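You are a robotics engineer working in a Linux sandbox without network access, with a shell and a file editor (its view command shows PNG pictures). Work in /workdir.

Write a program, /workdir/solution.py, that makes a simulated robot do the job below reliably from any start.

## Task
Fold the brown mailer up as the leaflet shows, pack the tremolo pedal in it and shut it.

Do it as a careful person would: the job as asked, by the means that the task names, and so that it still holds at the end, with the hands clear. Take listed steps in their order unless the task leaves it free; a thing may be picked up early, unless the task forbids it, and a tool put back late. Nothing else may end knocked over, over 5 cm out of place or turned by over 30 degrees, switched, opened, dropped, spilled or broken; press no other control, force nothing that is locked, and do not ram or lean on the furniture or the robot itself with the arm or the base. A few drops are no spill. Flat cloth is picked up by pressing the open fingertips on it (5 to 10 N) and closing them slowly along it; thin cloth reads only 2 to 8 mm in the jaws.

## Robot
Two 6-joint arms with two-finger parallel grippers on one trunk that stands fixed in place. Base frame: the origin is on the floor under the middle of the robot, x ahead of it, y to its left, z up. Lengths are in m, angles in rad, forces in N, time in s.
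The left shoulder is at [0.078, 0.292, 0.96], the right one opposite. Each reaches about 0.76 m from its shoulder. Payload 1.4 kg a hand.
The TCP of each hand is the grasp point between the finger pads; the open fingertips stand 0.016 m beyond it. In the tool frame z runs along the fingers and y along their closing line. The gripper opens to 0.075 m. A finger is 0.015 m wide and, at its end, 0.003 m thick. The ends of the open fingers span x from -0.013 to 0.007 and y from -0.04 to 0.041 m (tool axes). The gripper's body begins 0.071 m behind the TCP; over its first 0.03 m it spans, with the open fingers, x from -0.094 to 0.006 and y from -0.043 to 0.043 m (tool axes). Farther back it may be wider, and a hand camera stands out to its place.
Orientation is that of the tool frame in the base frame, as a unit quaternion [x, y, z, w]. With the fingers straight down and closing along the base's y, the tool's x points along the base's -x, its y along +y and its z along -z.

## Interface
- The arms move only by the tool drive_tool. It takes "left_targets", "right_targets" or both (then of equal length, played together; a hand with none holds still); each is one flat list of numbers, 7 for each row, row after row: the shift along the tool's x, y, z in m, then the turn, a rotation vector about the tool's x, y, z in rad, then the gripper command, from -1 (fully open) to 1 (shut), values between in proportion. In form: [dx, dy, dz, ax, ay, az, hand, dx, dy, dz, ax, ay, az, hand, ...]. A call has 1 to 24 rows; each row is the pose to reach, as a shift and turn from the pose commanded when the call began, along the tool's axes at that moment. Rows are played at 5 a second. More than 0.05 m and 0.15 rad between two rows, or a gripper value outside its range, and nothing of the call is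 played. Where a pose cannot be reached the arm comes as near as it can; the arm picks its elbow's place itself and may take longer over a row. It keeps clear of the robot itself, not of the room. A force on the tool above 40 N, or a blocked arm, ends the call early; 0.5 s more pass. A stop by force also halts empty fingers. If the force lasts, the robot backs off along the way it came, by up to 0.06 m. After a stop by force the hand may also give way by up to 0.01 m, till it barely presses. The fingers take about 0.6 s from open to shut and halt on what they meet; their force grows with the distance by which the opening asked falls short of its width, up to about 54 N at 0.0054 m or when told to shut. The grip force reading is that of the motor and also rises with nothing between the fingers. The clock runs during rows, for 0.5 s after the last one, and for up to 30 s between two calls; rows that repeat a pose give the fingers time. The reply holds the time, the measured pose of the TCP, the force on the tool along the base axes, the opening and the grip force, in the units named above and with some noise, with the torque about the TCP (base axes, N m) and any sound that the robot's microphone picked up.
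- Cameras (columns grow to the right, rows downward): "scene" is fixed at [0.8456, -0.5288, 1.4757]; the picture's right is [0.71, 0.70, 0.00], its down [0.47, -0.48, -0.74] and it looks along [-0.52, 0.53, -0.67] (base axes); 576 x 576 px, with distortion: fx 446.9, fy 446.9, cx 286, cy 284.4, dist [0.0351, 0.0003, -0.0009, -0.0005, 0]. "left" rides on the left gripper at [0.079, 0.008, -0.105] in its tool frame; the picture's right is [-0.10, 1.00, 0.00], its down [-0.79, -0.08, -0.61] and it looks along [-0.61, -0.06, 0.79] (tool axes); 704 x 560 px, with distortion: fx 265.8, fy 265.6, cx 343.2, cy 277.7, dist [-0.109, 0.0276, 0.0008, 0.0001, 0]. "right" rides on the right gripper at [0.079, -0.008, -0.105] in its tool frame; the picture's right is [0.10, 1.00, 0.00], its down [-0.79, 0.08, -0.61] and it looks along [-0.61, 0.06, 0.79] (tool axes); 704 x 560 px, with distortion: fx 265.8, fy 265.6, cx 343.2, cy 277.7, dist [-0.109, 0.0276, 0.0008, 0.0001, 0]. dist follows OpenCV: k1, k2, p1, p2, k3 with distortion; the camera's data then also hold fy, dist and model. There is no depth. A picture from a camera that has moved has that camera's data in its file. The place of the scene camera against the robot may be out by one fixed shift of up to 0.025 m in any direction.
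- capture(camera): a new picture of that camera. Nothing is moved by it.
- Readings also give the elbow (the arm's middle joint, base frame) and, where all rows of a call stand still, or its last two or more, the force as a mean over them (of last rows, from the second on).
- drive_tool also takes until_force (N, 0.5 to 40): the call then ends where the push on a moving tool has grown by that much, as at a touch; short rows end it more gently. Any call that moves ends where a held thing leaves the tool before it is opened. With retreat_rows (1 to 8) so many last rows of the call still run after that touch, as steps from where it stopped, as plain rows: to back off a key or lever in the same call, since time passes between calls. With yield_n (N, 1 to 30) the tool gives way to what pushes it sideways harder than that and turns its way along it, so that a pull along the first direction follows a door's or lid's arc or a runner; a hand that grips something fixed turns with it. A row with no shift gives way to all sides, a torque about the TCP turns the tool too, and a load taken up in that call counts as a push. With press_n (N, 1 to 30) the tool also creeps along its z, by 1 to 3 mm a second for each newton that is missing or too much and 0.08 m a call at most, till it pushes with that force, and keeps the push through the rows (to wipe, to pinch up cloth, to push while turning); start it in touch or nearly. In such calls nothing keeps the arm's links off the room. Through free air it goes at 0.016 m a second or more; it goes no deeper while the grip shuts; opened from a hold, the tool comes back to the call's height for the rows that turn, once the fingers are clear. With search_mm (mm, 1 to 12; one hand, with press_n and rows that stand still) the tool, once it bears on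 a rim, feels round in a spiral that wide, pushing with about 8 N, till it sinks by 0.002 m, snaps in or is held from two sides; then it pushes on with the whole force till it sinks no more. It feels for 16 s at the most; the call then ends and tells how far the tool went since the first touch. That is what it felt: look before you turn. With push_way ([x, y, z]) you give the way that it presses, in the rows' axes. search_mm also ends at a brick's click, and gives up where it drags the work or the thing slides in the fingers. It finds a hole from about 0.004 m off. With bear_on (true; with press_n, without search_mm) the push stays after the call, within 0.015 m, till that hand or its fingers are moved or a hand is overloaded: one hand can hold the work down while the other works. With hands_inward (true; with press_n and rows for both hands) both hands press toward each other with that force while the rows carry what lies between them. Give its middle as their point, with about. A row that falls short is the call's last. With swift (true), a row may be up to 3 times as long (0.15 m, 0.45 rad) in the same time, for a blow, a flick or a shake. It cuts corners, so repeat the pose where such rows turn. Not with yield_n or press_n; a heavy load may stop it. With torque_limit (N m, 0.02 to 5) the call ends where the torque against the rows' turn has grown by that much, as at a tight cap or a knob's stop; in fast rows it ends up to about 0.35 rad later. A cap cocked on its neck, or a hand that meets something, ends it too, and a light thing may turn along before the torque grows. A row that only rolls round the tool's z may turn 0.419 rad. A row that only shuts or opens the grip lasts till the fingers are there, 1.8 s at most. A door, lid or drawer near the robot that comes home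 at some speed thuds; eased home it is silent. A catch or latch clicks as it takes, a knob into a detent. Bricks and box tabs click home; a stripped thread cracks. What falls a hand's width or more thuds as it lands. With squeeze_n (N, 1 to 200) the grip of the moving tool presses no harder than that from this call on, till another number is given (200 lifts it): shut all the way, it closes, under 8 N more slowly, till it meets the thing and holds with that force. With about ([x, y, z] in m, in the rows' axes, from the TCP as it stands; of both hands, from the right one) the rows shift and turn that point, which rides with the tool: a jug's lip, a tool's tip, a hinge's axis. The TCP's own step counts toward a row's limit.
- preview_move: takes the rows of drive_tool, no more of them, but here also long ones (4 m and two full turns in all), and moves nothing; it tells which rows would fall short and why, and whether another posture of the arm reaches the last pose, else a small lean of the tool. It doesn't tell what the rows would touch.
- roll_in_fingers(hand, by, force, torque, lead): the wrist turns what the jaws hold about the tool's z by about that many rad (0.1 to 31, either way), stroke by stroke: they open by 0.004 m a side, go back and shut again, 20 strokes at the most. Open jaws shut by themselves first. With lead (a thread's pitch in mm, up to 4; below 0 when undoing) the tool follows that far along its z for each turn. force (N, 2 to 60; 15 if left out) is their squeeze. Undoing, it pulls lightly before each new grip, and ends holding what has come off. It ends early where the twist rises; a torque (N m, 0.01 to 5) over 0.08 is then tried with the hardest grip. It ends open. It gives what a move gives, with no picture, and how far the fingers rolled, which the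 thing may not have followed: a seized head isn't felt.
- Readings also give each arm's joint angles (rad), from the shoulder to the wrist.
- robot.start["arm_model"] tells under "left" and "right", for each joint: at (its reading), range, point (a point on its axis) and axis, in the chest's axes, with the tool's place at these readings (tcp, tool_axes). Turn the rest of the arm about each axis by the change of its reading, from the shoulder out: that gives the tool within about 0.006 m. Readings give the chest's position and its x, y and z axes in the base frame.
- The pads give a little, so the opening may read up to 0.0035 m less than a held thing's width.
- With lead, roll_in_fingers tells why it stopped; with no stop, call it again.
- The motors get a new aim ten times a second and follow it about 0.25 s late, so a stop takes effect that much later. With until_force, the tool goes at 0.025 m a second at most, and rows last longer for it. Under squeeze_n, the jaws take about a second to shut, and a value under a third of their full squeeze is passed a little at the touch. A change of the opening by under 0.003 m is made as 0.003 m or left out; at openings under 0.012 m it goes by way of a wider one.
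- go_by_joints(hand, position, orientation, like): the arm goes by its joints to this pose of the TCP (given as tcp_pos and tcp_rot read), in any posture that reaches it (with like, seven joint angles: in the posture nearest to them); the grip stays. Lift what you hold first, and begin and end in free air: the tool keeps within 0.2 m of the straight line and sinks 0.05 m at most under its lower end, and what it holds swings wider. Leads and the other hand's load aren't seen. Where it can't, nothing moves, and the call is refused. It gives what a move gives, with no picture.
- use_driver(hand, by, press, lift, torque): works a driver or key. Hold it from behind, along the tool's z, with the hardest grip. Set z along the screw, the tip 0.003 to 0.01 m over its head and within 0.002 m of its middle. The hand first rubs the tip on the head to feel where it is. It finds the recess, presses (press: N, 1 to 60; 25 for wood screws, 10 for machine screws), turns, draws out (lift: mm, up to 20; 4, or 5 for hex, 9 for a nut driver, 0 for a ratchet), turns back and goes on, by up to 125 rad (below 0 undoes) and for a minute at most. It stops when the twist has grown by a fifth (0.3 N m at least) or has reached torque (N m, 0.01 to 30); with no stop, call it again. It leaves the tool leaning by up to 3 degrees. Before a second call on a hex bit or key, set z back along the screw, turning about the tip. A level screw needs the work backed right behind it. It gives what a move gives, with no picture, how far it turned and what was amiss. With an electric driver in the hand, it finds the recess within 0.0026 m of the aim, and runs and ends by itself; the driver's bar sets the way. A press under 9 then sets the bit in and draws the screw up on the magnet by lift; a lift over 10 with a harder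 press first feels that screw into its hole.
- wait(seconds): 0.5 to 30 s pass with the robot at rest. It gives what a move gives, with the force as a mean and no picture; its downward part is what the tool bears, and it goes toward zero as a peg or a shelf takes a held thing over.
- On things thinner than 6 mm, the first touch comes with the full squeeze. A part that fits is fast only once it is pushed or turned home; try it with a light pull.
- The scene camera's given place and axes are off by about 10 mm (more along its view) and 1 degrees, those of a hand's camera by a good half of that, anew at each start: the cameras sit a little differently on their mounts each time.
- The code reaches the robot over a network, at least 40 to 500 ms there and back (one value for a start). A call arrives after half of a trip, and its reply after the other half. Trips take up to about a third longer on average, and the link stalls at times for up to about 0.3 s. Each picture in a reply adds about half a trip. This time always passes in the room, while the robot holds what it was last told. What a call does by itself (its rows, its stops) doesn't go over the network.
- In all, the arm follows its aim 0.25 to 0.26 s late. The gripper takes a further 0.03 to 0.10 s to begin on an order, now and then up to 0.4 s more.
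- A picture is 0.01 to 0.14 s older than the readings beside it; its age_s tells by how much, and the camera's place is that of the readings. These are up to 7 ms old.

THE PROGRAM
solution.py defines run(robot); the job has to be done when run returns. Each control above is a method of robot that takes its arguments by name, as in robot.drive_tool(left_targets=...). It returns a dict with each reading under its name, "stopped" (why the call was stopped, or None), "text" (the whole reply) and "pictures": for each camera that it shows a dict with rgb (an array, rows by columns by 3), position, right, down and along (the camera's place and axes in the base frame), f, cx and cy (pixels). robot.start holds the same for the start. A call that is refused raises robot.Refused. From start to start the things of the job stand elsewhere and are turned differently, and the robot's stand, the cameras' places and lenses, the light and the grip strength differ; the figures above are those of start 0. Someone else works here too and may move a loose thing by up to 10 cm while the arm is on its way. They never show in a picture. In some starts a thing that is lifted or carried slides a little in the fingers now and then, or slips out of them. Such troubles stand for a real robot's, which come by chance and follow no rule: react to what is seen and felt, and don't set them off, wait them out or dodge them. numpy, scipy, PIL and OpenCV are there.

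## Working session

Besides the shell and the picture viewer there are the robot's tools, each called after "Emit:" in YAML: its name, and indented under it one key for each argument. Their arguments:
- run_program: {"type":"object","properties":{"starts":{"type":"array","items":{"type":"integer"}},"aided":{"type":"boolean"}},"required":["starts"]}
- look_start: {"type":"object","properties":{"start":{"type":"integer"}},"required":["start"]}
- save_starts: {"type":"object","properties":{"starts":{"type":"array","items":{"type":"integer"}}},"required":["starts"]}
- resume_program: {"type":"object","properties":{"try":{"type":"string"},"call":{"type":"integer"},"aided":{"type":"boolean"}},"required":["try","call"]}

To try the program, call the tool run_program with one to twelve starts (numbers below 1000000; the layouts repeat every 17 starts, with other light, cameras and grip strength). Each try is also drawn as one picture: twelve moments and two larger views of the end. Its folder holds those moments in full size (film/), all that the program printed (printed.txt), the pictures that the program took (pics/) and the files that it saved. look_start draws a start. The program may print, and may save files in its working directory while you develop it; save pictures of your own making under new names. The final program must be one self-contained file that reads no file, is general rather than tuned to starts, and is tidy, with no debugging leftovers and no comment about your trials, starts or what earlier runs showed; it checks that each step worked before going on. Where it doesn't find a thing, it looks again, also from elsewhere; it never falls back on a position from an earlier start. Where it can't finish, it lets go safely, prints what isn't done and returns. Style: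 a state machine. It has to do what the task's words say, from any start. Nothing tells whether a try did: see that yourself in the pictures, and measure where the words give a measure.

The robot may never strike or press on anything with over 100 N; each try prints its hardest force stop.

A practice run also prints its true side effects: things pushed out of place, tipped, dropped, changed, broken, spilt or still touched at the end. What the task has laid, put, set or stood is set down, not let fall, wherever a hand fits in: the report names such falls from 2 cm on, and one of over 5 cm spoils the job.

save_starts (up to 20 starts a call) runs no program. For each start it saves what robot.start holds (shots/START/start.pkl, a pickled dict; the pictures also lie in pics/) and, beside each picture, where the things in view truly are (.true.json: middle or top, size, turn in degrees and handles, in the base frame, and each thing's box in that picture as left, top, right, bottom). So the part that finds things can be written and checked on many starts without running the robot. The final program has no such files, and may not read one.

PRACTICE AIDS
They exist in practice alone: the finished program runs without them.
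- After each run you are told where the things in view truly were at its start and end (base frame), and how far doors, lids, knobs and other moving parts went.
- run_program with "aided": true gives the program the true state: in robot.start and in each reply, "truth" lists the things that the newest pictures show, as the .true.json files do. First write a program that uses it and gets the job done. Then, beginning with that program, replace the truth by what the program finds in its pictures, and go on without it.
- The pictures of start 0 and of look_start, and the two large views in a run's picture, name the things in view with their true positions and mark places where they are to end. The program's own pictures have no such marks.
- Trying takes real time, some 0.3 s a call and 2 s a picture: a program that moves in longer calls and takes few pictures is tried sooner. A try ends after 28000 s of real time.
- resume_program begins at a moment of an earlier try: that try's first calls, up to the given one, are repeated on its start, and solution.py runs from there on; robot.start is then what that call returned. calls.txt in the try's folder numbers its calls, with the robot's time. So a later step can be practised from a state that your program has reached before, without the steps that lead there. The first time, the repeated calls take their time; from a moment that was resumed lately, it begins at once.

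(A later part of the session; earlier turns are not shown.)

View /workdir/runs/102_start138/film.png

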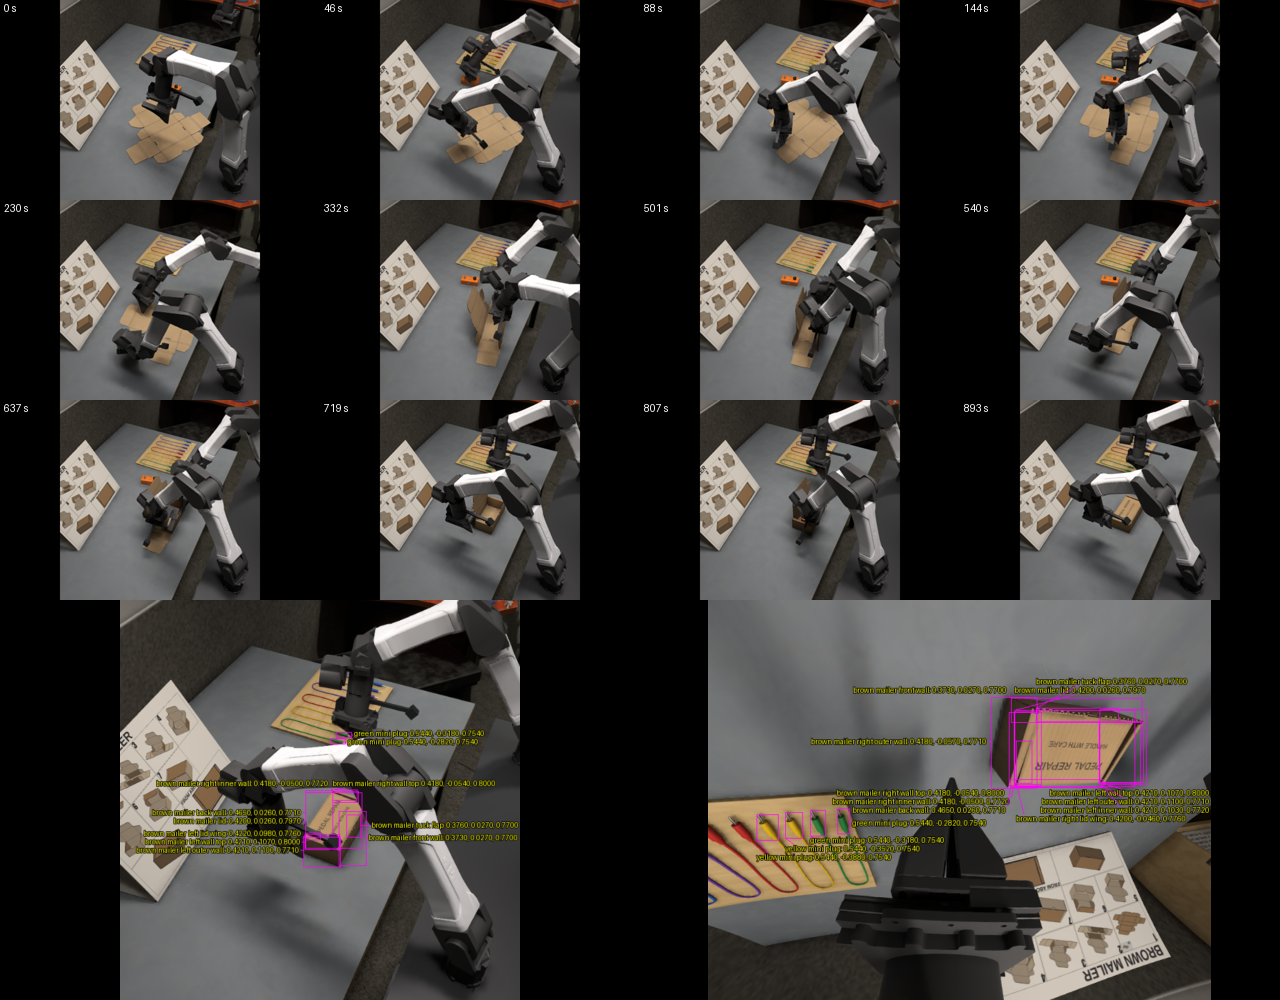

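View /workdir/runs/102_start106/film.png

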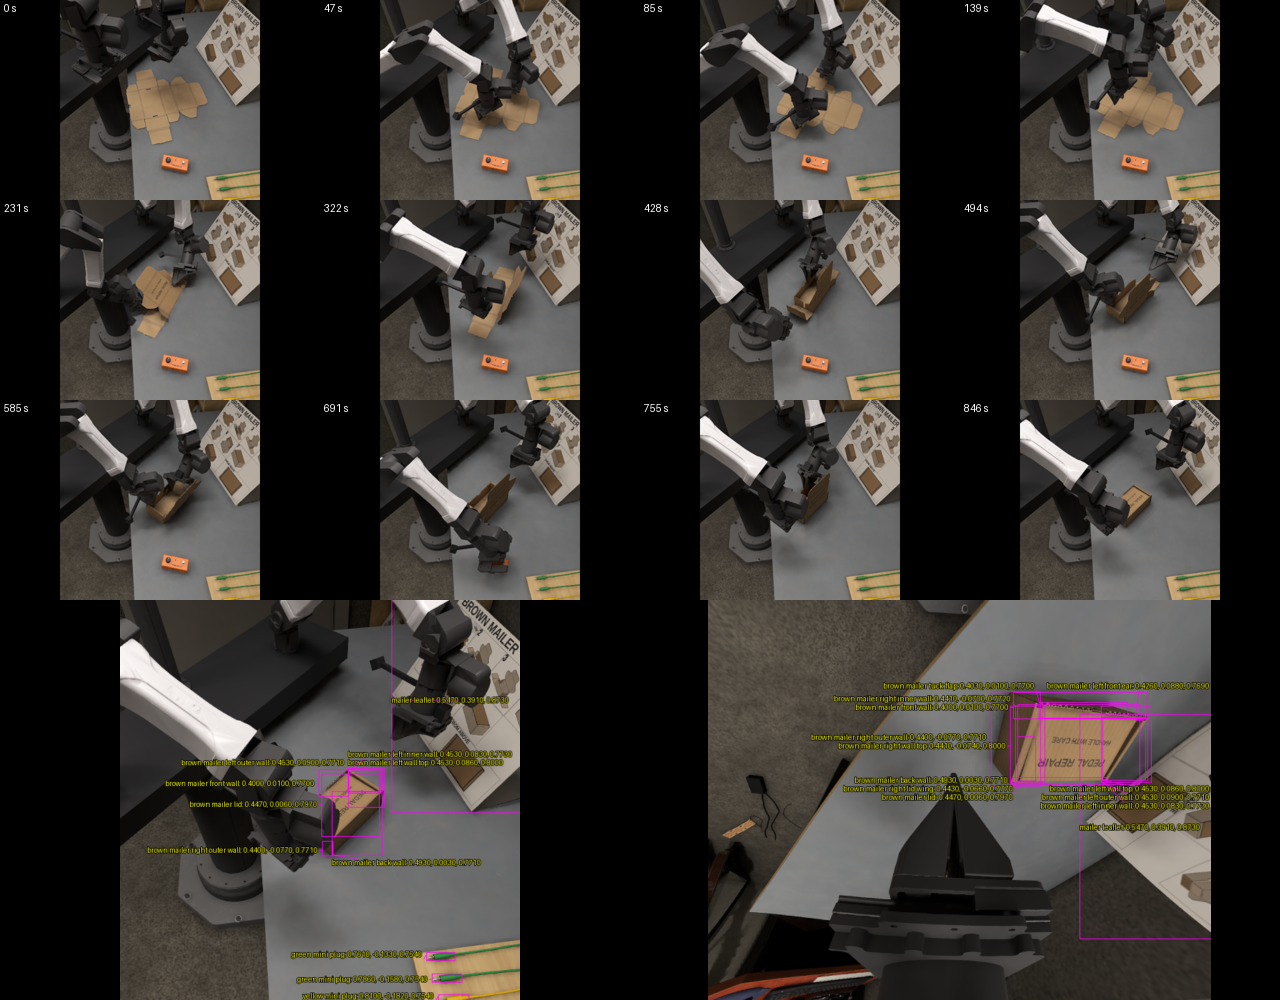

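```bash
cd /workdir; sed -n 1150,1240p solution.py; for s in 106 138; do echo == $s; awk '{printf "%s:%s:%s ", $1,$2,substr($4,1,3)}' runs/102_start$s/calls.txt | fold -w 200 | sed -n 14,24p; done
```

```text
        def on_lid(angle):
            return Way(on_wall(1, angle, 15, 180, -4))

        def pinch(angle, shift=0, width=None, force=None, radius=42):
            return Way(on_wall(-1, angle, -42, radius, 0) + shift, ry(max(angle - 90, -39)) @ tilt(40, 0, 90), width, force)

        self.move(work=[Way([-60, -150, 110], tilt(30, 0, 90)), pinch(50, tipped, 36, radius=85)],
                  hold=[Way([-10, 110, 180], tilt(-20, -15, -90), 0), on_lid(back + 12)])
        self.move(hold=[on_lid(min(back - 21, 55))], step=8, settle=1)
        self.move([pinch(45, tipped), pinch(45, tipped, 12), Way()], step=8)
        self.move(hold=[on_lid(back + 12), Way([-10, 130, 180])], step=12)
        self.move([pinch(45, tipped, 0), Way(), Way(), pinch(48, [-4, 0, 0], force=[0, 0, -7])], step=8)
        require(1 < self.work.opening < 9, "the front wall was missed")
        self.move([pinch(angle) for angle in (60, 75, 90, 103)], step=8)
        self.move([pinch(85), pinch(62, force=[0, 0, -1])], step=8)
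        self.box = FOLD_PLACE[RIGHT] @ pose([-12, 0, 0])
        self.mailer.update(pose_state(FOLD_PLACE[RIGHT]))
        self.move([pinch(60), pinch(58, force=[0, 0, 0]), pinch(58, width=36), pinch(58, radius=85),
                   Way([-70, -120, 100])], step=8, turn=3)

    def raise_front(self):
        """Fold the front wall over, far enough that it springs back to upright."""
        def under(angle, push=4.8, R=None, along=0):
            return Way(on_wall(-1, angle, -37, 49, 4), R, None, square_to_wall(-1, angle, push, along))

        self.move(hold=[Way([0, 70, 100], tilt(-19, -18, -90))])
        self.press(32, 42, tilt(-19, -18, -90), 18)
        front = min(self.mailer["front"], 48)
        edge = on_wall(-1, front, -42, HEIGHT + 9, 6)
        self.move([Way([edge[0] - 8, -75, 90], tilt(50, 0, 130, -56), 0)])
        self.move([Way(edge + [-8, -3, 25]), Way(edge - [0, 0, 5]), under(max(front - 18, 9), 0), under(30, 0)],
                  [Way(R=tilt(-19, -4, -90))], step=10)
        self.move([under(45, 0, tilt(54, 0, 140, -58)), under(60, 3), under(75, R=tilt(60, 0, 145, -54)), under(90),
                   under(105, R=tilt(60, 0, 155, -44)), under(120), under(128, along=2)], step=7)
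        self.move(hold=[Way(force=[0, 0, -12])])
        self.move([under(144, 6, tilt(60, 0, 160, -38), along=3), under(150, 8, along=4)], step=4)
        self.call("wait", seconds=8)
        self.move([under(135, 2), under(115, 1), under(90, 0), under(72, 0), Way([-85, -60, 80])])
        self.move(hold=[Way(R=tilt(-15, -17, -90))])
        self.let_go()

    def flatten_wing(self):
        """Push the wing that served to lift the lid back out of the hand's way."""
        self.move([Way([-5, -150, 110], tilt(55, 0, 0, -14), 0)])
        self.move([Way([-5, -106, 110]), Way([40, -108, 110]), Way([66, -100, 110]), Way(), Way(),
                   Way([30, -112, 110]), Way([0, -160, 100])], step=12)

    def fold_ear(self, end):
        def round_crease(angle, R=None, radius=30, z=18):
            a = np.radians(angle)
            return Way([end * (WALL_U + 1 - radius * np.sin(a)), -EAR_V - radius * np.cos(a), z], R)

        behind = end * (WALL_U + 28 + 36 / np.tan(np.radians(self.mailer["back" if end > 0 else "front"])))
        if end > 0:
            first, last = tilt(55, -6, 0, -8), tilt(58, -8, 0, -18)
            self.move([Way([0, -160, 70], first, 0), Way([behind - 8, -140, 30])])
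        else:
            first, last = tilt(38, -22, 90), tilt(38, -4, 90)
            self.move([Way([0, -150, 80], first, 0), Way([behind, -140, 60])])
        self.move([Way([behind, -108, 20]), round_crease(-25), round_crease(5), round_crease(30), round_crease(50, first, 32),
                   round_crease(75, last, 33), round_crease(100, radius=33)], step=8, settle=1)
        self.move([round_crease(70), round_crease(40, None, 50, 30), Way([0, -150, 60])])

    def set_ears(self):
        """Spread both ears nearly flat against their walls, so that they spring back to a right angle."""
        self.move([Way([0, -140, 40], tilt(38, 0, 90), 44)])
        self.move([Way([0, -118, 14]), Way([0, -90, 14]), Way([0, -75, 14], width=50), Way([0, -64, 13], width=60),
                   Way([0, -59, 12], width=68), Way([0, -57, 12], width=75)], step=8, settle=12)
        self.move([Way([0, -62, 14], width=50), Way([0, -85, 14], width=40), Way([0, -120, 20]), Way([0, -170, 90])], step=10)

    def raise_side(self):
        """Pinch the inner wall and break all three creases of the side by it."""
        def on_inner(outer, inner, back=-28, **rest):
            a, b = np.radians([outer, inner])
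            reach = OUTER_V + HEIGHT * np.cos(a) + 38 * np.cos(b)
            return Way([-12, -reach, CARD / 2 + HEIGHT * np.sin(a) + 38 * np.sin(b)], tilt(min(60, 90 - inner), back), **rest)

        table = self.get_under([-21 if self.failures % 2 else -12, -SIDE_END])
        self.move([Way([-12, 16 - SIDE_END, table + 9], force=[0, 1, 0], finger=-1, x=-6)], step=4)
        self.move([on_inner(3, 25, -25, force=[0, 0, 0], finger=-1), Way(width=0, finger=-1), Way(), Way(), Way()], step=8)
        require(1 < self.work.opening < 6, "the side was missed")
        self.move([on_inner(2, 30, -25, force=[0, 7, 0]), on_inner(2, 45), on_inner(2, 65), on_inner(2, 78)], step=8)
        self.move([on_inner(0, inner, force=[0, -4, -4.5]) for inner in (82, 100, 112)], step=8)
        self.move([on_inner(outer, inner, force=[0, 0, 0]) for outer, inner in ((15, 108), (35, 105), (60, 105))], step=8)
        self.move([on_inner(33, 90), Way(width=30), Way([-12, -140, 115]), Way([-12, -185, 110], tilt(20, -28))])

    def square_back(self):
        """Push the lid forward, so that the back wall stands upright for the side to lock."""
        behind = WALL_U + 20 + 152 / np.tan(np.radians(self.mailer["back"] - 5))
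        self.move([Way([20, -180, 150], tilt(55, 0, 0, -14), 0), Way([behind, -135, 155]), Way([behind, -52, 152])])
== 106
427.6:cap 200:427.8:cap 201:434.9:dri 202:435.9:dri 203:441.9:dri 204:444.3:dri 205:446.1:dri 206:447.1:dri 207:449.0:dri 208:450.0:dri 209:452.4:dri 210:454.4:dri 211:455.6:dri 212:457.0:dri 213:459.
5:dri 214:459.6:cap 215:459.8:cap 216:462.3:dri 217:464.4:dri 218:464.5:cap 219:464.6:cap 220:467.2:dri 221:469.4:dri 222:470.9:dri 223:474.2:dri 224:474.9:go_ 225:475.7:go_ 226:475.8:cap 227:476.0:ca
p 228:478.3:dri 229:480.5:dri 230:483.4:dri 231:483.6:cap 232:483.7:cap 233:488.6:dri 234:493.9:dri 235:493.9:cap 236:494.1:cap 237:500.4:dri 238:505.4:dri 239:507.0:dri 240:511.6:dri 241:515.9:dri 24
2:517.6:dri 243:521.5:dri 244:525.1:dri 245:526.3:dri 246:529.7:dri 247:530.5:dri 248:534.4:dri 249:538.2:dri 250:539.0:go_ 251:539.9:go_ 252:541.5:dri 253:541.6:cap 254:541.7:cap 255:547.0:dri 256:54
9.2:dri 257:552.3:dri 258:552.4:cap 259:552.6:cap 260:557.8:dri 261:562.8:dri 262:564.4:dri 263:569.0:dri 264:573.4:dri 265:575.0:dri 266:579.0:dri 267:584.6:dri 268:585.8:dri 269:589.9:dri 270:590.0:
cap 271:590.2:cap 272:593.3:dri 273:596.8:dri 274:598.2:dri 275:600.5:dri 276:605.3:dri 277:606.7:dri 278:609.5:dri 279:612.4:dri 280:614.9:dri 281:617.6:dri 282:620.5:dri 283:620.6:cap 284:620.8:cap 
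285:624.2:dri 286:629.8:dri 287:630.6:dri 288:636.8:dri 289:638.6:dri 290:640.5:dri 291:642.0:dri 292:643.8:dri 293:645.2:dri 294:647.7:dri 295:649.1:dri 296:650.3:dri 297:651.8:dri 298:652.8:dri 299:
655.2:dri 300:656.6:dri 301:657.6:dri 302:660.1:dri 303:662.4:dri 304:663.8:dri 305:667.5:dri 306:668.3:go_ 307:669.1:go_ 308:669.2:cap 309:669.4:cap 310:673.8:dri 311:673.9:cap 312:675.6:dri 313:679.
2:dri 314:679.3:cap 315:686.0:dri 316:686.0:cap 317:687.9:dri 318:690.7:dri 319:692.5:dri 320:693.5:dri 321:696.4:dri 322:699.9:dri 323:703.0:dri 324:706.7:dri 325:707.9:dri 326:708.0:cap 327:709.8:dr
i 328:709.9:cap 329:710.1:cap 330:712.2:dri 331:714.5:dri 332:717.2:dri 333:717.3:cap 334:717.5:cap 335:723.0:dri 336:727.5:dri 337:733.2:dri 338:735.6:dri 339:735.8:cap 340:736.0:cap 341:739.4:dri 34
2:741.0:dri 343:744.8:dri 344:744.9:cap 345:745.0:cap 346:749.5:dri 347:751.8:dri 348:754.5:dri 349:754.6:cap 350:754.8:cap 351:760.3:dri 352:764.8:dri 353:770.5:dri 354:773.0:dri 355:773.1:cap 356:77
== 138
ap 199:432.1:dri 200:435.6:dri 201:437.0:dri 202:439.3:dri 203:444.2:dri 204:445.6:dri 205:448.6:dri 206:451.5:dri 207:454.0:dri 208:456.7:dri 209:459.9:dri 210:460.1:cap 211:460.3:cap 212:463.4:dri 2
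13:467.3:dri 214:470.6:dri 215:475.0:dri 216:475.1:cap 217:475.4:cap 218:482.9:dri 219:483.9:dri 220:490.1:dri 221:492.0:dri 222:493.8:dri 223:495.9:dri 224:496.9:dri 225:499.4:dri 226:500.8:dri 227:5
02.1:dri 228:503.5:dri 229:506.0:dri 230:506.1:cap 231:506.4:cap 232:508.8:dri 233:510.9:dri 234:511.1:cap 235:511.3:cap 236:513.9:dri 237:516.1:dri 238:517.6:dri 239:521.0:dri 240:521.1:cap 241:521.3
:cap 242:523.7:dri 243:525.9:dri 244:528.8:dri 245:529.0:cap 246:529.4:cap 247:534.0:dri 248:539.2:dri 249:539.3:cap 250:539.6:cap 251:545.8:dri 252:550.8:dri 253:552.4:dri 254:557.0:dri 255:561.4:dri
 256:563.2:dri 257:567.4:dri 258:571.1:dri 259:572.4:dri 260:575.5:dri 261:576.3:dri 262:580.3:dri 263:584.1:dri 264:585.0:go_ 265:585.8:go_ 266:587.8:dri 267:587.9:cap 268:588.1:cap 269:590.5:cap 270
:599.6:dri 271:601.9:dri 272:604.6:dri 273:604.7:cap 274:605.0:cap 275:609.8:dri 276:614.8:dri 277:616.5:dri 278:621.1:dri 279:625.4:dri 280:627.1:dri 281:631.3:dri 282:636.9:dri 283:638.1:dri 284:642
.2:dri 285:642.4:cap 286:642.7:cap 287:646.0:dri 288:649.5:dri 289:651.2:dri 290:653.5:dri 291:658.3:dri 292:659.8:dri 293:662.7:dri 294:665.6:dri 295:668.1:dri 296:670.8:dri 297:674.0:dri 298:674.1:c
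ap 299:674.3:cap 300:677.2:dri 301:683.0:dri 302:683.8:dri 303:689.5:dri 304:691.9:dri 305:693.7:dri 306:695.3:dri 307:697.2:dri 308:698.7:dri 309:701.2:dri 310:702.8:dri 311:704.0:dri 312:705.5:dri 3
13:708.0:dri 314:710.2:dri 315:711.7:dri 316:715.5:dri 317:716.3:go_ 318:717.1:go_ 319:717.3:cap 320:717.5:cap 321:718.6:cap 322:724.7:dri 323:724.8:cap 324:726.5:dri 325:730.1:dri 326:730.2:cap 327:7
36.5:dri 328:736.7:cap 329:738.8:dri 330:741.5:dri 331:743.6:dri 332:744.6:dri 333:747.8:dri 334:751.3:dri 335:754.4:dri 336:758.2:dri 337:759.4:dri 338:759.5:cap 339:761.3:dri 340:761.4:cap 341:761.7
:cap 342:764.1:dri 343:766.4:dri 344:769.1:dri 345:769.2:cap 346:769.4:cap 347:774.8:dri 348:779.4:dri 349:785.1:dri 350:787.5:dri 351:787.6:cap 352:787.8:cap 353:791.2:dri 354:792.6:dri 355:796.4:dri
```

Emit:
run_program:
  starts: [142,143,144,145,163,147]

```text
start 142: the program ran to its end; ended at 1286 s after 525 calls; force stops 0; side effects: none; picture: runs/103_start142/film.png
truly, at the start (base frame, m): brown mailer middle [0.429, 0.17, 0.741], turned -67.0 degrees; tremolo pedal middle [0.464, -0.171, 0.756], turned 69.0 degrees; brown mailer inside top [0.433, 0.172, 0.743], turned -67.0 degrees; brown mailer left wall top middle [0.372, 0.303, 0.741], turned to -0.0 degrees (shut 90.0, open 0.0); brown mailer left outer wall middle [0.385, 0.274, 0.741], turned to -0.0 degrees (shut 90.0, open 0.0); brown mailer left inner wall middle [0.359, 0.332, 0.741], turned to -0.0 degrees (shut 90.0, open 0.0); brown mailer left front ear middle [0.322, 0.233, 0.741], turned to -0.0 degrees (shut 90.0, open 0.0); brown mailer left back ear middle [0.457, 0.291, 0.741], turned to 0.0 degrees (shut 90.0, open 0.0); brown mailer front wall middle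 [0.36, 0.14, 0.741], turned to 0.0 degrees (shut 90.0, open 0.0); brown mailer back wall middle [0.499, 0.2, 0.741], turned to -0.0 degrees (shut 90.0, open 0.0); brown mailer left lid wing middle [0.529, 0.315, 0.741], turned to 0.0 degrees (shut 90.0, open 0.0); brown mailer lid middle [0.566, 0.23, 0.741], turned to -0.0 degrees (shut 90.0, open 0.0); brown mailer right front ear middle [0.401, 0.049, 0.741], turned to -0.0 degrees (shut 90.0, open 0.0); brown mailer right outer wall middle [0.474, 0.067, 0.741], turned to -0.0 degrees (shut 90.0, open 0.0); tremolo rate knob middle [0.455, -0.196, 0.777], turned to 140.0 degrees (shut 0.0, open 270.0); brown mailer right back ear middle [0.537, 0.108, 0.741], turned to 0.0 degrees (shut 90.0, open 0.0)
truly, at the end (base frame, m): brown mailer left wall top middle [0.462, 0.079, 0.8], turned to 81.9 degrees (shut 90.0, open 0.0); brown mailer right wall top middle [0.443, -0.081, 0.8], turned to 83.8 degrees (shut 90.0, open 0.0); brown mailer left outer wall middle [0.462, 0.082, 0.771], turned to 89.6 degrees (shut 90.0, open 0.0); brown mailer right outer wall middle [0.442, -0.084, 0.771], turned to 89.5 degrees (shut 90.0, open 0.0); brown mailer left inner wall middle [0.461, 0.075, 0.772], turned to 97.3 degrees (shut 90.0, open 0.0); brown mailer right inner wall middle [0.443, -0.077, 0.772], turned to 95.4 degrees (shut 90.0, open 0.0); brown mailer right lid wing middle [0.445, -0.072, 0.777], turned to 90.1 degrees (shut 90.0, open 0.0); brown mailer lid middle [0.452, -0.001, 0.798], turned to 91.2 degrees (shut 90.0, open 0.0); brown mailer tuck flap middle [0.408, 0.004, 0.77], turned to 88.4 degrees (shut 90.0, open 0.0); brown mailer back wall middle [0.498, -0.006, 0.771], turned to 91.3 degrees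 (shut 90.0, open 0.0); brown mailer front wall middle [0.405, 0.005, 0.77], turned to 89.1 degrees (shut 90.0, open 0.0); green mini plug middle [0.594, -0.232, 0.754], turned -90.0 degrees; green mini plug middle [0.594, -0.268, 0.754], turned -90.0 degrees; yellow mini plug middle [0.594, -0.302, 0.754], turned -90.0 degrees; yellow mini plug middle [0.594, -0.338, 0.754], turned -90.0 degrees; red mini plug middle [0.594, -0.372, 0.754], turned -90.0 degrees
truly, parts that move: brown mailer left wall top turns from 90 (shut) to 0 (open) degrees: -0 at the start, -0.5 to 98.9 on the way, 81.9 at the end; brown mailer left outer wall turns from 90 (shut) to 0 (open) degrees: -0 at the start, -0.1 to 90.6 on the way, 89.6 at the end; brown mailer left inner wall turns from 90 (shut) to 0 (open) degrees: -0 at the start, -0 to 111.7 on the way, 97.3 at the end; brown mailer left front ear turns from 90 (shut) to 0 (open) degrees: -0 at the start, -28.1 to 162.9 on the way, 89.4 at the end; brown mailer left back ear turns from 90 (shut) to 0 (open) degrees: 0 at the start, -33.8 to 168.1 on the way, 89.4 at the end; brown mailer front wall turns from 90 (shut) to 0 (open) degrees: 0 at the start, 0 to 147 on the way, 89.1 at the end; brown mailer back wall turns from 90 (shut) to 0 (open) degrees: -0 at the start, -0 to 148.3 on the way, 91.3 at the end; brown mailer left lid wing turns from 90 (shut) to 0 (open) degrees: 0 at the start, -8.5 to 138.6 on the way, 89 at the end
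open way: the wing did not come up
open way: the wing did not come up
The mailer is folded, packed and shut.

start 143: the program ran to its end; ended at 781 s after 378 calls; force stops 0; side effects: pedal box right dust is still touched; picture: runs/103_start143/film.png
truly, at the start (base frame, m): brown mailer middle [0.315, 0.035, 0.741], turned -56.0 degrees; tremolo pedal middle [0.574, -0.06, 0.756], turned -6.0 degrees; brown mailer inside top [0.318, 0.038, 0.743], turned -56.0 degrees; brown mailer left back ear middle [0.321, 0.16, 0.741], turned to 0.0 degrees (shut 90.0, open 0.0); brown mailer left lid wing middle [0.388, 0.195, 0.741], turned to 0.0 degrees (shut 90.0, open 0.0); brown mailer back wall middle [0.378, 0.077, 0.741], turned to -0.0 degrees (shut 90.0, open 0.0); brown mailer lid middle [0.439, 0.118, 0.741], turned to -0.0 degrees (shut 90.0, open 0.0); brown mailer left outer wall middle [0.252, 0.129, 0.741], turned to -0.0 degrees (shut 90.0, open 0.0); brown mailer right front ear middle [0.308, -0.089, 0.741], turned to -0.0 degrees (shut 90.0, open 0.0); brown mailer left wall top middle [0.235, 0.156, 0.741], turned to -0.0 degrees (shut 90.0, open 0.0); brown mailer tuck flap middle [0.498, 0.157, 0.741], turned to -0.0 degrees (shut 90.0, open 0.0); brown mailer left inner wall middle [0.217, 0.182, 0.741], turned to -0.0 degrees (shut 90.0, open 0.0); brown mailer right wall top middle [0.395, -0.085, 0.741], turned to -0.0 degrees (shut 90.0, open 0.0); brown mailer right outer wall middle [0.377, -0.058, 0.741], turned to -0.0 degrees (shut 90.0, open 0.0); brown mailer right inner wall middle [0.412, -0.112, 0.741], turned to -0.0 degrees (shut 90.0, open 0.0); brown mailer front wall middle [0.252, -0.006, 0.741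], turned to 0.0 degrees (shut 90.0, open 0.0)
truly, at the end (base frame, m): brown mailer middle [0.512, -0.164, 0.869], turned 135.0 degrees; tremolo pedal middle [0.433, -0.01, 0.756], turned 80.0 degrees; brown mailer inside top [0.51, -0.167, 0.869], turned 135.0 degrees; brown mailer right lid wing middle [0.451, -0.193, 0.993], turned to -45.8 degrees (shut 90.0, open 0.0); brown mailer right back ear middle [0.45, -0.147, 0.929], turned to 89.4 degrees (shut 90.0, open 0.0); brown mailer right wall top middle [0.477, -0.148, 0.96], turned to 82.3 degrees (shut 90.0, open 0.0); brown mailer right outer wall middle [0.469, -0.13, 0.938], turned to 89.6 degrees (shut 90.0, open 0.0); brown mailer right inner wall middle [0.473, -0.135, 0.935], turned to 96.9 degrees (shut 90.0, open 0.0); brown mailer back wall middle [0.482, -0.207, 0.884], turned to 89.9 degrees (shut 90.0, open 0.0); brown mailer lid middle [0.511, -0.233, 0.944], turned to 26.3 degrees (shut 90.0, open 0.0); brown mailer front wall middle [0.554, -0.152, 0.902], turned to 90.3 degrees (shut 90.0, open 0.0); brown mailer tuck flap middle [0.548, -0.249, 1.002], turned to -1.2 degrees (shut 90.0, open 0.0); brown mailer left wall top middle [0.572, -0.243, 0.873], turned to 87.9 degrees (shut 90.0, open 0.0); brown mailer left outer wall middle [0.568, -0.23, 0.848], turned to 89.5 degrees (shut 90.0, open 0.0); brown mailer left lid wing middle [0.565, -0.289, 0.894], turned to -3.4 degrees (shut 90.0, open 0.0); tremolo rate knob middle [0.428, -0.035, 0.777], turned to 140.0 degrees (shut 0.0, open 270.0)
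truly, parts that move: brown mailer left back ear turns from 90 (shut) to 0 (open) degrees: 0 at the start, -40 to 168.2 on the way, 89.4 at the end; brown mailer left lid wing turns from 90 (shut) to 0 (open) degrees: 0 at the start, -9.1 to 30.2 on the way, -3.4 at the end; brown mailer back wall turns from 90 (shut) to 0 (open) degrees: -0 at the start, -0 to 149.7 on the way, 89.9 at the end; brown mailer lid turns from 90 (shut) to 0 (open) degrees: -0 at the start, -5.1 to 50.4 on the way, 26.3 at the end; brown mailer left outer wall turns from 90 (shut) to 0 (open) degrees: -0 at the start, -0.1 to 90.5 on the way, 89.5 at the end; brown mailer right front ear turns from 90 (shut) to 0 (open) degrees: -0 at the start, -31.4 to 162.9 on the way, 89.4 at the end; brown mailer left wall top turns from 90 (shut) to 0 (open) degrees: -0 at the start, -0.3 to 98.9 on the way, 87.9 at the end; brown mailer tuck flap turns from 90 (shut) to 0 (open) degrees: -0 at the start, -16 to 0.5 on the way, -1.2 at the end
left side up: the side was missed
pack pedal: the pedal is not in the hand
left wing: left hand out of reach, approached as far as the arm can: row 16 (row 16: the arm would meet the other arm; short by 0.005 m and 0.0 rad)
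Not done: left wing, free box again, right wing, place box, tuck, lid

start 144: the program ran to its end; ended at 792 s after 372 calls; force stops 0; side effects: none; picture: runs/103_start144/film.png
truly, at the start (base frame, m): brown mailer middle [0.331, 0.025, 0.741], turned -62.0 degrees; tremolo pedal middle [0.61, -0.123, 0.756], turned 150.0 degrees; brown mailer inside top [0.335, 0.027, 0.743], turned -62.0 degrees; brown mailer left outer wall middle [0.278, 0.124, 0.741], turned to -0.0 degrees (shut 90.0, open 0.0); brown mailer left back ear middle [0.349, 0.148, 0.741], turned to 0.0 degrees (shut 90.0, open 0.0); brown mailer left wall top middle [0.262, 0.152, 0.741], turned to -0.0 degrees (shut 90.0, open 0.0); brown mailer left inner wall middle [0.247, 0.18, 0.741], turned to -0.0 degrees (shut 90.0, open 0.0); brown mailer left front ear middle [0.219, 0.078, 0.741], turned to -0.0 degrees (shut 90.0, open 0.0); brown mailer back wall middle [0.398, 0.061, 0.741], turned to -0.0 degrees (shut 90.0, open 0.0); brown mailer left lid wing middle [0.418, 0.178, 0.741], turned to 0.0 degrees (shut 90.0, open 0.0); brown mailer front wall middle [0.265, -0.011, 0.741], turned to 0.0 degrees (shut 90.0, open 0.0); brown mailer lid middle [0.463, 0.096, 0.741], turned to -0.0 degrees (shut 90.0, open 0.0); brown mailer right back ear middle [0.444, -0.027, 0.741], turned to 0.0 degrees (shut 90.0, open 0.0); brown mailer tuck flap middle [0.524, 0.13, 0.741], turned to -0.0 degrees (shut 90.0, open 0.0); brown mailer right outer wall middle [0.385, -0.074, 0.741], turned to -0.0 degrees (shut 90.0, open 0.0); brown mailer right front ear middle [0.314, -0.098, 0.741], turned to -0.0 degrees (shut 90.0, open 0.0)
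truly, at the end (base frame, m): brown mailer left wall top middle [0.446, 0.1, 0.8], turned to 80.5 degrees (shut 90.0, open 0.0); brown mailer right wall top middle [0.438, -0.06, 0.8], turned to 83.7 degrees (shut 90.0, open 0.0); brown mailer left outer wall middle [0.446, 0.103, 0.771], turned to 89.6 degrees (shut 90.0, open 0.0); brown mailer left inner wall middle [0.446, 0.096, 0.772], turned to 98.7 degrees (shut 90.0, open 0.0); brown mailer right outer wall middle [0.438, -0.063, 0.771], turned to 89.5 degrees (shut 90.0, open 0.0); brown mailer right inner wall middle [0.439, -0.056, 0.772], turned to 95.6 degrees (shut 90.0, open 0.0); brown mailer right lid wing middle [0.44, -0.052, 0.776], turned to 90.3 degrees (shut 90.0, open 0.0); brown mailer lid middle [0.442, 0.02, 0.797], turned to 91.5 degrees (shut 90.0, open 0.0); brown mailer back wall middle [0.488, 0.018, 0.771], turned to 91.3 degrees (shut 90.0, open 0.0); brown mailer tuck flap middle [0.398, 0.022, 0.77], turned to 88.1 degrees (shut 90.0, open 0.0); brown mailer front wall middle [0.395, 0.022, 0.77], turned to 89.1 degrees (shut 90.0, open 0.0); mailer leaflet middle [0.686, 0.311, 0.873], turned -29.0 degrees; green mini plug middle [0.726, -0.097, 0.754], turned -45.0 degrees; green mini plug middle [0.751, -0.123, 0.754], turned -45.0 degrees; yellow mini plug middle [0.775, -0.147, 0.754], turned -45.0 degrees; yellow mini plug middle [0.8, -0.172, 0.754], turned -45.0 degrees
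truly, parts that move: brown mailer left outer wall turns from 90 (shut) to 0 (open) degrees: -0 at the start, -0 to 90.5 on the way, 89.6 at the end; brown mailer left back ear turns from 90 (shut) to 0 (open) degrees: 0 at the start, -38 to 167.8 on the way, 89.4 at the end; brown mailer left wall top turns from 90 (shut) to 0 (open) degrees: -0 at the start, -0.5 to 98.8 on the way, 80.5 at the end; brown mailer left inner wall turns from 90 (shut) to 0 (open) degrees: -0 at the start, -0.2 to 112.3 on the way, 98.7 at the end; brown mailer left front ear turns from 90 (shut) to 0 (open) degrees: -0 at the start, -28.5 to 163.9 on the way, 89.4 at the end; brown mailer back wall turns from 90 (shut) to 0 (open) degrees: -0 at the start, -0 to 149.2 on the way, 91.3 at the end; brown mailer left lid wing turns from 90 (shut) to 0 (open) degrees: 0 at the start, -9.7 to 136.9 on the way, 90.5 at the end; brown mailer front wall turns from 90 (shut) to 0 (open) degrees: 0 at the start, 0 to 147.1 on the way, 89.1 at the end
The mailer is folded, packed and shut.

start 145: the program ran to its end; ended at 882 s after 368 calls; force stops 0; side effects: none; picture: runs/103_start145/film.png
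truly, at the start (base frame, m): brown mailer middle [0.331, 0.143, 0.741], turned -40.0 degrees; tremolo pedal middle [0.581, -0.036, 0.756], turned -118.0 degrees; brown mailer inside top [0.333, 0.146, 0.743], turned -40.0 degrees; brown mailer left outer wall middle [0.244, 0.215, 0.741], turned to -0.0 degrees (shut 90.0, open 0.0); brown mailer left wall top middle [0.219, 0.236, 0.741], turned to -0.0 degrees (shut 90.0, open 0.0); brown mailer left front ear middle [0.206, 0.15, 0.741], turned to -0.0 degrees (shut 90.0, open 0.0); brown mailer left back ear middle [0.301, 0.264, 0.741], turned to 0.0 degrees (shut 90.0, open 0.0); brown mailer front wall middle [0.282, 0.085, 0.741], turned to 0.0 degrees (shut 90.0, open 0.0); brown mailer back wall middle [0.379, 0.201, 0.741], turned to -0.0 degrees (shut 90.0, open 0.0); brown mailer left inner wall middle [0.195, 0.256, 0.741], turned to -0.0 degrees (shut 90.0, open 0.0); brown mailer left lid wing middle [0.355, 0.317, 0.741], turned to 0.0 degrees (shut 90.0, open 0.0); brown mailer lid middle [0.426, 0.257, 0.741], turned to -0.0 degrees (shut 90.0, open 0.0); brown mailer right outer wall middle [0.417, 0.071, 0.741], turned to -0.0 degrees (shut 90.0, open 0.0); brown mailer right front ear middle [0.36, 0.022, 0.741], turned to -0.0 degrees (shut 90.0, open 0.0); brown mailer right back ear middle [0.455, 0.135, 0.741], turned to 0.0 degrees (shut 90.0, open 0.0); brown mailer right wall top middle [0.442, 0.05, 0.741], turned to -0.0 degrees (shut 90.0, open 0.0)
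truly, at the end (base frame, m): brown mailer middle [0.435, 0.014, 0.741], turned -94.0 degrees; brown mailer left wall top middle [0.441, 0.094, 0.8], turned to 81.9 degrees (shut 90.0, open 0.0); brown mailer right wall top middle [0.429, -0.066, 0.8], turned to 83.7 degrees (shut 90.0, open 0.0); brown mailer left outer wall middle [0.441, 0.098, 0.771], turned to 89.6 degrees (shut 90.0, open 0.0); brown mailer left inner wall middle [0.441, 0.091, 0.772], turned to 97.3 degrees (shut 90.0, open 0.0); brown mailer right outer wall middle [0.429, -0.069, 0.771], turned to 89.5 degrees (shut 90.0, open 0.0); brown mailer right inner wall middle [0.429, -0.062, 0.772], turned to 95.5 degrees (shut 90.0, open 0.0); brown mailer right lid wing middle [0.431, -0.058, 0.776], turned to 90.2 degrees (shut 90.0, open 0.0); brown mailer lid middle [0.435, 0.014, 0.797], turned to 91.5 degrees (shut 90.0, open 0.0); brown mailer back wall middle [0.481, 0.011, 0.771], turned to 91.3 degrees (shut 90.0, open 0.0); brown mailer tuck flap middle [0.391, 0.018, 0.77], turned to 88.1 degrees (shut 90.0, open 0.0); brown mailer front wall middle [0.388, 0.018, 0.77], turned to 89.1 degrees (shut 90.0, open 0.0); mailer leaflet middle [0.714, 0.357, 0.873], turned -32.0 degrees; green mini plug middle [0.726, -0.027, 0.754], turned -45.0 degrees; green mini plug middle [0.751, -0.052, 0.754], turned -45.0 degrees; yellow mini plug middle [0.775, -0.076, 0.754], turned -45.0 degrees
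truly, parts that move: brown mailer left outer wall turns from 90 (shut) to 0 (open) degrees: -0 at the start, -0.1 to 90.5 on the way, 89.6 at the end; brown mailer left wall top turns from 90 (shut) to 0 (open) degrees: -0 at the start, -0.4 to 98.9 on the way, 81.9 at the end; brown mailer left front ear turns from 90 (shut) to 0 (open) degrees: -0 at the start, -39.8 to 164 on the way, 89.4 at the end; brown mailer left back ear turns from 90 (shut) to 0 (open) degrees: 0 at the start, -30.7 to 167.8 on the way, 89.4 at the end; brown mailer front wall turns from 90 (shut) to 0 (open) degrees: 0 at the start, 0 to 149.6 on the way, 89.1 at the end; brown mailer back wall turns from 90 (shut) to 0 (open) degrees: -0 at the start, -0.1 to 147.6 on the way, 91.3 at the end; brown mailer left inner wall turns from 90 (shut) to 0 (open) degrees: -0 at the start, -0 to 112.2 on the way, 97.3 at the end; brown mailer left lid wing turns from 90 (shut) to 0 (open) degrees: 0 at the start, -9.5 to 138 on the way, 90.2 at the end
The mailer is folded, packed and shut.

start 163: the program ran to its end; ended at 827 s after 367 calls; force stops 0; side effects: none; picture: runs/103_start163/film.png
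truly, at the start (base frame, m): brown mailer middle [0.306, 0.101, 0.741], turned -16.0 degrees; tremolo pedal middle [0.53, -0.048, 0.756], turned 173.0 degrees; brown mailer inside top [0.307, 0.105, 0.743], turned -16.0 degrees; brown mailer back wall middle [0.327, 0.174, 0.741], turned to -0.0 degrees (shut 90.0, open 0.0); brown mailer left back ear middle [0.23, 0.199, 0.741], turned to 0.0 degrees (shut 90.0, open 0.0); brown mailer lid middle [0.347, 0.245, 0.741], turned to -0.0 degrees (shut 90.0, open 0.0); brown mailer left outer wall middle [0.198, 0.131, 0.741], turned to -0.0 degrees (shut 90.0, open 0.0); brown mailer left lid wing middle [0.257, 0.27, 0.741], turned to 0.0 degrees (shut 90.0, open 0.0); brown mailer right back ear middle [0.422, 0.145, 0.741], turned to 0.0 degrees (shut 90.0, open 0.0); brown mailer left wall top middle [0.167, 0.14, 0.741], turned to -0.0 degrees (shut 90.0, open 0.0); brown mailer front wall middle [0.286, 0.029, 0.741], turned to 0.0 degrees (shut 90.0, open 0.0); brown mailer left front ear middle [0.19, 0.057, 0.741], turned to -0.0 degrees (shut 90.0, open 0.0); brown mailer right outer wall middle [0.415, 0.071, 0.741], turned to -0.0 degrees (shut 90.0, open 0.0); brown mailer right lid wing middle [0.436, 0.22, 0.741], turned to 0.0 degrees (shut 90.0, open 0.0); brown mailer left inner wall middle [0.136, 0.149, 0.741], turned to -0.0 degrees (shut 90.0, open 0.0); brown mailer tuck flap middle [0.365, 0.312, 0.741], turned to -0.0 degrees (shut 90.0, open 0.0)
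truly, at the end (base frame, m): brown mailer middle [0.436, 0.015, 0.741], turned -94.0 degrees; brown mailer left wall top middle [0.441, 0.095, 0.8], turned to 82.7 degrees (shut 90.0, open 0.0); brown mailer right wall top middle [0.43, -0.065, 0.8], turned to 83.5 degrees (shut 90.0, open 0.0); brown mailer left outer wall middle [0.441, 0.098, 0.771], turned to 89.6 degrees (shut 90.0, open 0.0); brown mailer left inner wall middle [0.441, 0.091, 0.772], turned to 96.5 degrees (shut 90.0, open 0.0); brown mailer right outer wall middle [0.43, -0.068, 0.771], turned to 89.5 degrees (shut 90.0, open 0.0); brown mailer right inner wall middle [0.43, -0.061, 0.772], turned to 95.7 degrees (shut 90.0, open 0.0); brown mailer right lid wing middle [0.432, -0.057, 0.777], turned to 90.0 degrees (shut 90.0, open 0.0); brown mailer lid middle [0.436, 0.015, 0.798], turned to 91.2 degrees (shut 90.0, open 0.0); brown mailer back wall middle [0.481, 0.012, 0.771], turned to 91.2 degrees (shut 90.0, open 0.0); brown mailer tuck flap middle [0.392, 0.018, 0.77], turned to 88.4 degrees (shut 90.0, open 0.0); brown mailer front wall middle [0.389, 0.018, 0.77], turned to 89.2 degrees (shut 90.0, open 0.0); mailer leaflet middle [0.623, 0.351, 0.873], turned -43.0 degrees; green mini plug middle [0.69, -0.062, 0.754], turned -45.0 degrees; green mini plug middle [0.716, -0.088, 0.754], turned -45.0 degrees; yellow mini plug middle [0.74, -0.112, 0.754], turned -45.0 degrees
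truly, parts that move: brown mailer back wall turns from 90 (shut) to 0 (open) degrees: -0 at the start, -0 to 147.2 on the way, 91.2 at the end; brown mailer left back ear turns from 90 (shut) to 0 (open) degrees: 0 at the start, -28.7 to 167.9 on the way, 89.4 at the end; brown mailer lid turns from 90 (shut) to 0 (open) degrees: -0 at the start, -7.5 to 91.5 on the way, 91.2 at the end; brown mailer left outer wall turns from 90 (shut) to 0 (open) degrees: -0 at the start, -0 to 90.5 on the way, 89.6 at the end; brown mailer left lid wing turns from 90 (shut) to 0 (open) degrees: 0 at the start, -9 to 135.3 on the way, 89 at the end; brown mailer right back ear turns from 90 (shut) to 0 (open) degrees: 0 at the start, -28.7 to 166.6 on the way, 89.4 at the end; brown mailer left wall top turns from 90 (shut) to 0 (open) degrees: -0 at the start, -0.3 to 99 on the way, 82.7 at the end; brown mailer front wall turns from 90 (shut) to 0 (open) degrees: 0 at the start, 0 to 146.9 on the way, 89.2 at the end
The mailer is folded, packed and shut.

start 147: the program ran to its end; ended at 848 s after 379 calls; force stops 0; side effects: none; picture: runs/103_start147/film.png
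truly, at the start (base frame, m): brown mailer middle [0.332, 0.119, 0.741], turned -58.0 degrees; tremolo pedal middle [0.581, -0.078, 0.756], turned -48.0 degrees; brown mailer inside top [0.335, 0.121, 0.743], turned -58.0 degrees; brown mailer left back ear middle [0.342, 0.243, 0.741], turned to 0.0 degrees (shut 90.0, open 0.0); brown mailer back wall middle [0.396, 0.159, 0.741], turned to -0.0 degrees (shut 90.0, open 0.0); brown mailer left lid wing middle [0.41, 0.276, 0.741], turned to 0.0 degrees (shut 90.0, open 0.0); brown mailer lid middle [0.459, 0.198, 0.741], turned to -0.0 degrees (shut 90.0, open 0.0); brown mailer left outer wall middle [0.273, 0.214, 0.741], turned to -0.0 degrees (shut 90.0, open 0.0); brown mailer left wall top middle [0.255, 0.242, 0.741], turned to -0.0 degrees (shut 90.0, open 0.0); brown mailer left inner wall middle [0.239, 0.268, 0.741], turned to -0.0 degrees (shut 90.0, open 0.0); brown mailer right back ear middle [0.448, 0.073, 0.741], turned to 0.0 degrees (shut 90.0, open 0.0); brown mailer tuck flap middle [0.518, 0.235, 0.741], turned to -0.0 degrees (shut 90.0, open 0.0); brown mailer left front ear middle [0.216, 0.164, 0.741], turned to -0.0 degrees (shut 90.0, open 0.0); brown mailer front wall middle [0.268, 0.079, 0.741], turned to 0.0 degrees (shut 90.0, open 0.0); brown mailer right lid wing middle [0.508, 0.119, 0.741], turned to 0.0 degrees (shut 90.0, open 0.0); brown mailer right outer wall middle [0.392, 0.023, 0.741], turned to -0.0 degrees (shut 90.0, open 0.0)
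truly, at the end (base frame, m): brown mailer right wall top middle [0.435, -0.058, 0.8], turned to 83.2 degrees (shut 90.0, open 0.0); brown mailer left wall top middle [0.445, 0.102, 0.8], turned to 81.8 degrees (shut 90.0, open 0.0); brown mailer left outer wall middle [0.445, 0.105, 0.771], turned to 89.6 degrees (shut 90.0, open 0.0); brown mailer right outer wall middle [0.435, -0.061, 0.771], turned to 89.6 degrees (shut 90.0, open 0.0); brown mailer left inner wall middle [0.445, 0.098, 0.772], turned to 97.4 degrees (shut 90.0, open 0.0); brown mailer right inner wall middle [0.436, -0.054, 0.772], turned to 96.0 degrees (shut 90.0, open 0.0); brown mailer right lid wing middle [0.437, -0.05, 0.777], turned to 90.3 degrees (shut 90.0, open 0.0); brown mailer lid middle [0.44, 0.022, 0.798], turned to 91.1 degrees (shut 90.0, open 0.0); brown mailer tuck flap middle [0.396, 0.025, 0.77], turned to 88.5 degrees (shut 90.0, open 0.0); brown mailer back wall middle [0.486, 0.019, 0.771], turned to 91.3 degrees (shut 90.0, open 0.0); brown mailer front wall middle [0.393, 0.025, 0.77], turned to 89.1 degrees (shut 90.0, open 0.0); mailer leaflet middle [0.528, 0.499, 0.873], turned -38.0 degrees; green mini plug middle [0.726, -0.027, 0.754], turned -45.0 degrees; green mini plug middle [0.751, -0.052, 0.754], turned -45.0 degrees; yellow mini plug middle [0.775, -0.076, 0.754], turned -45.0 degrees; yellow mini plug middle [0.8, -0.102, 0.754], turned -45.0 degrees
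truly, parts that move: brown mailer left back ear turns from 90 (shut) to 0 (open) degrees: 0 at the start, -33.1 to 168.3 on the way, 89.4 at the end; brown mailer back wall turns from 90 (shut) to 0 (open) degrees: -0 at the start, -0 to 148.1 on the way, 91.3 at the end; brown mailer left lid wing turns from 90 (shut) to 0 (open) degrees: 0 at the start, -8.9 to 138 on the way, 89 at the end; brown mailer lid turns from 90 (shut) to 0 (open) degrees: -0 at the start, -8.1 to 91.5 on the way, 91.1 at the end; brown mailer left outer wall turns from 90 (shut) to 0 (open) degrees: -0 at the start, -0.1 to 90.6 on the way, 89.6 at the end; brown mailer left wall top turns from 90 (shut) to 0 (open) degrees: -0 at the start, -0.3 to 98.8 on the way, 81.8 at the end; brown mailer left inner wall turns from 90 (shut) to 0 (open) degrees: -0 at the start, -0 to 112.5 on the way, 97.4 at the end; brown mailer right back ear turns from 90 (shut) to 0 (open) degrees: 0 at the start, -33.1 to 163 on the way, 89.4 at the end
survey: the views of the mailer don't agree
The mailer is folded, packed and shut.
```

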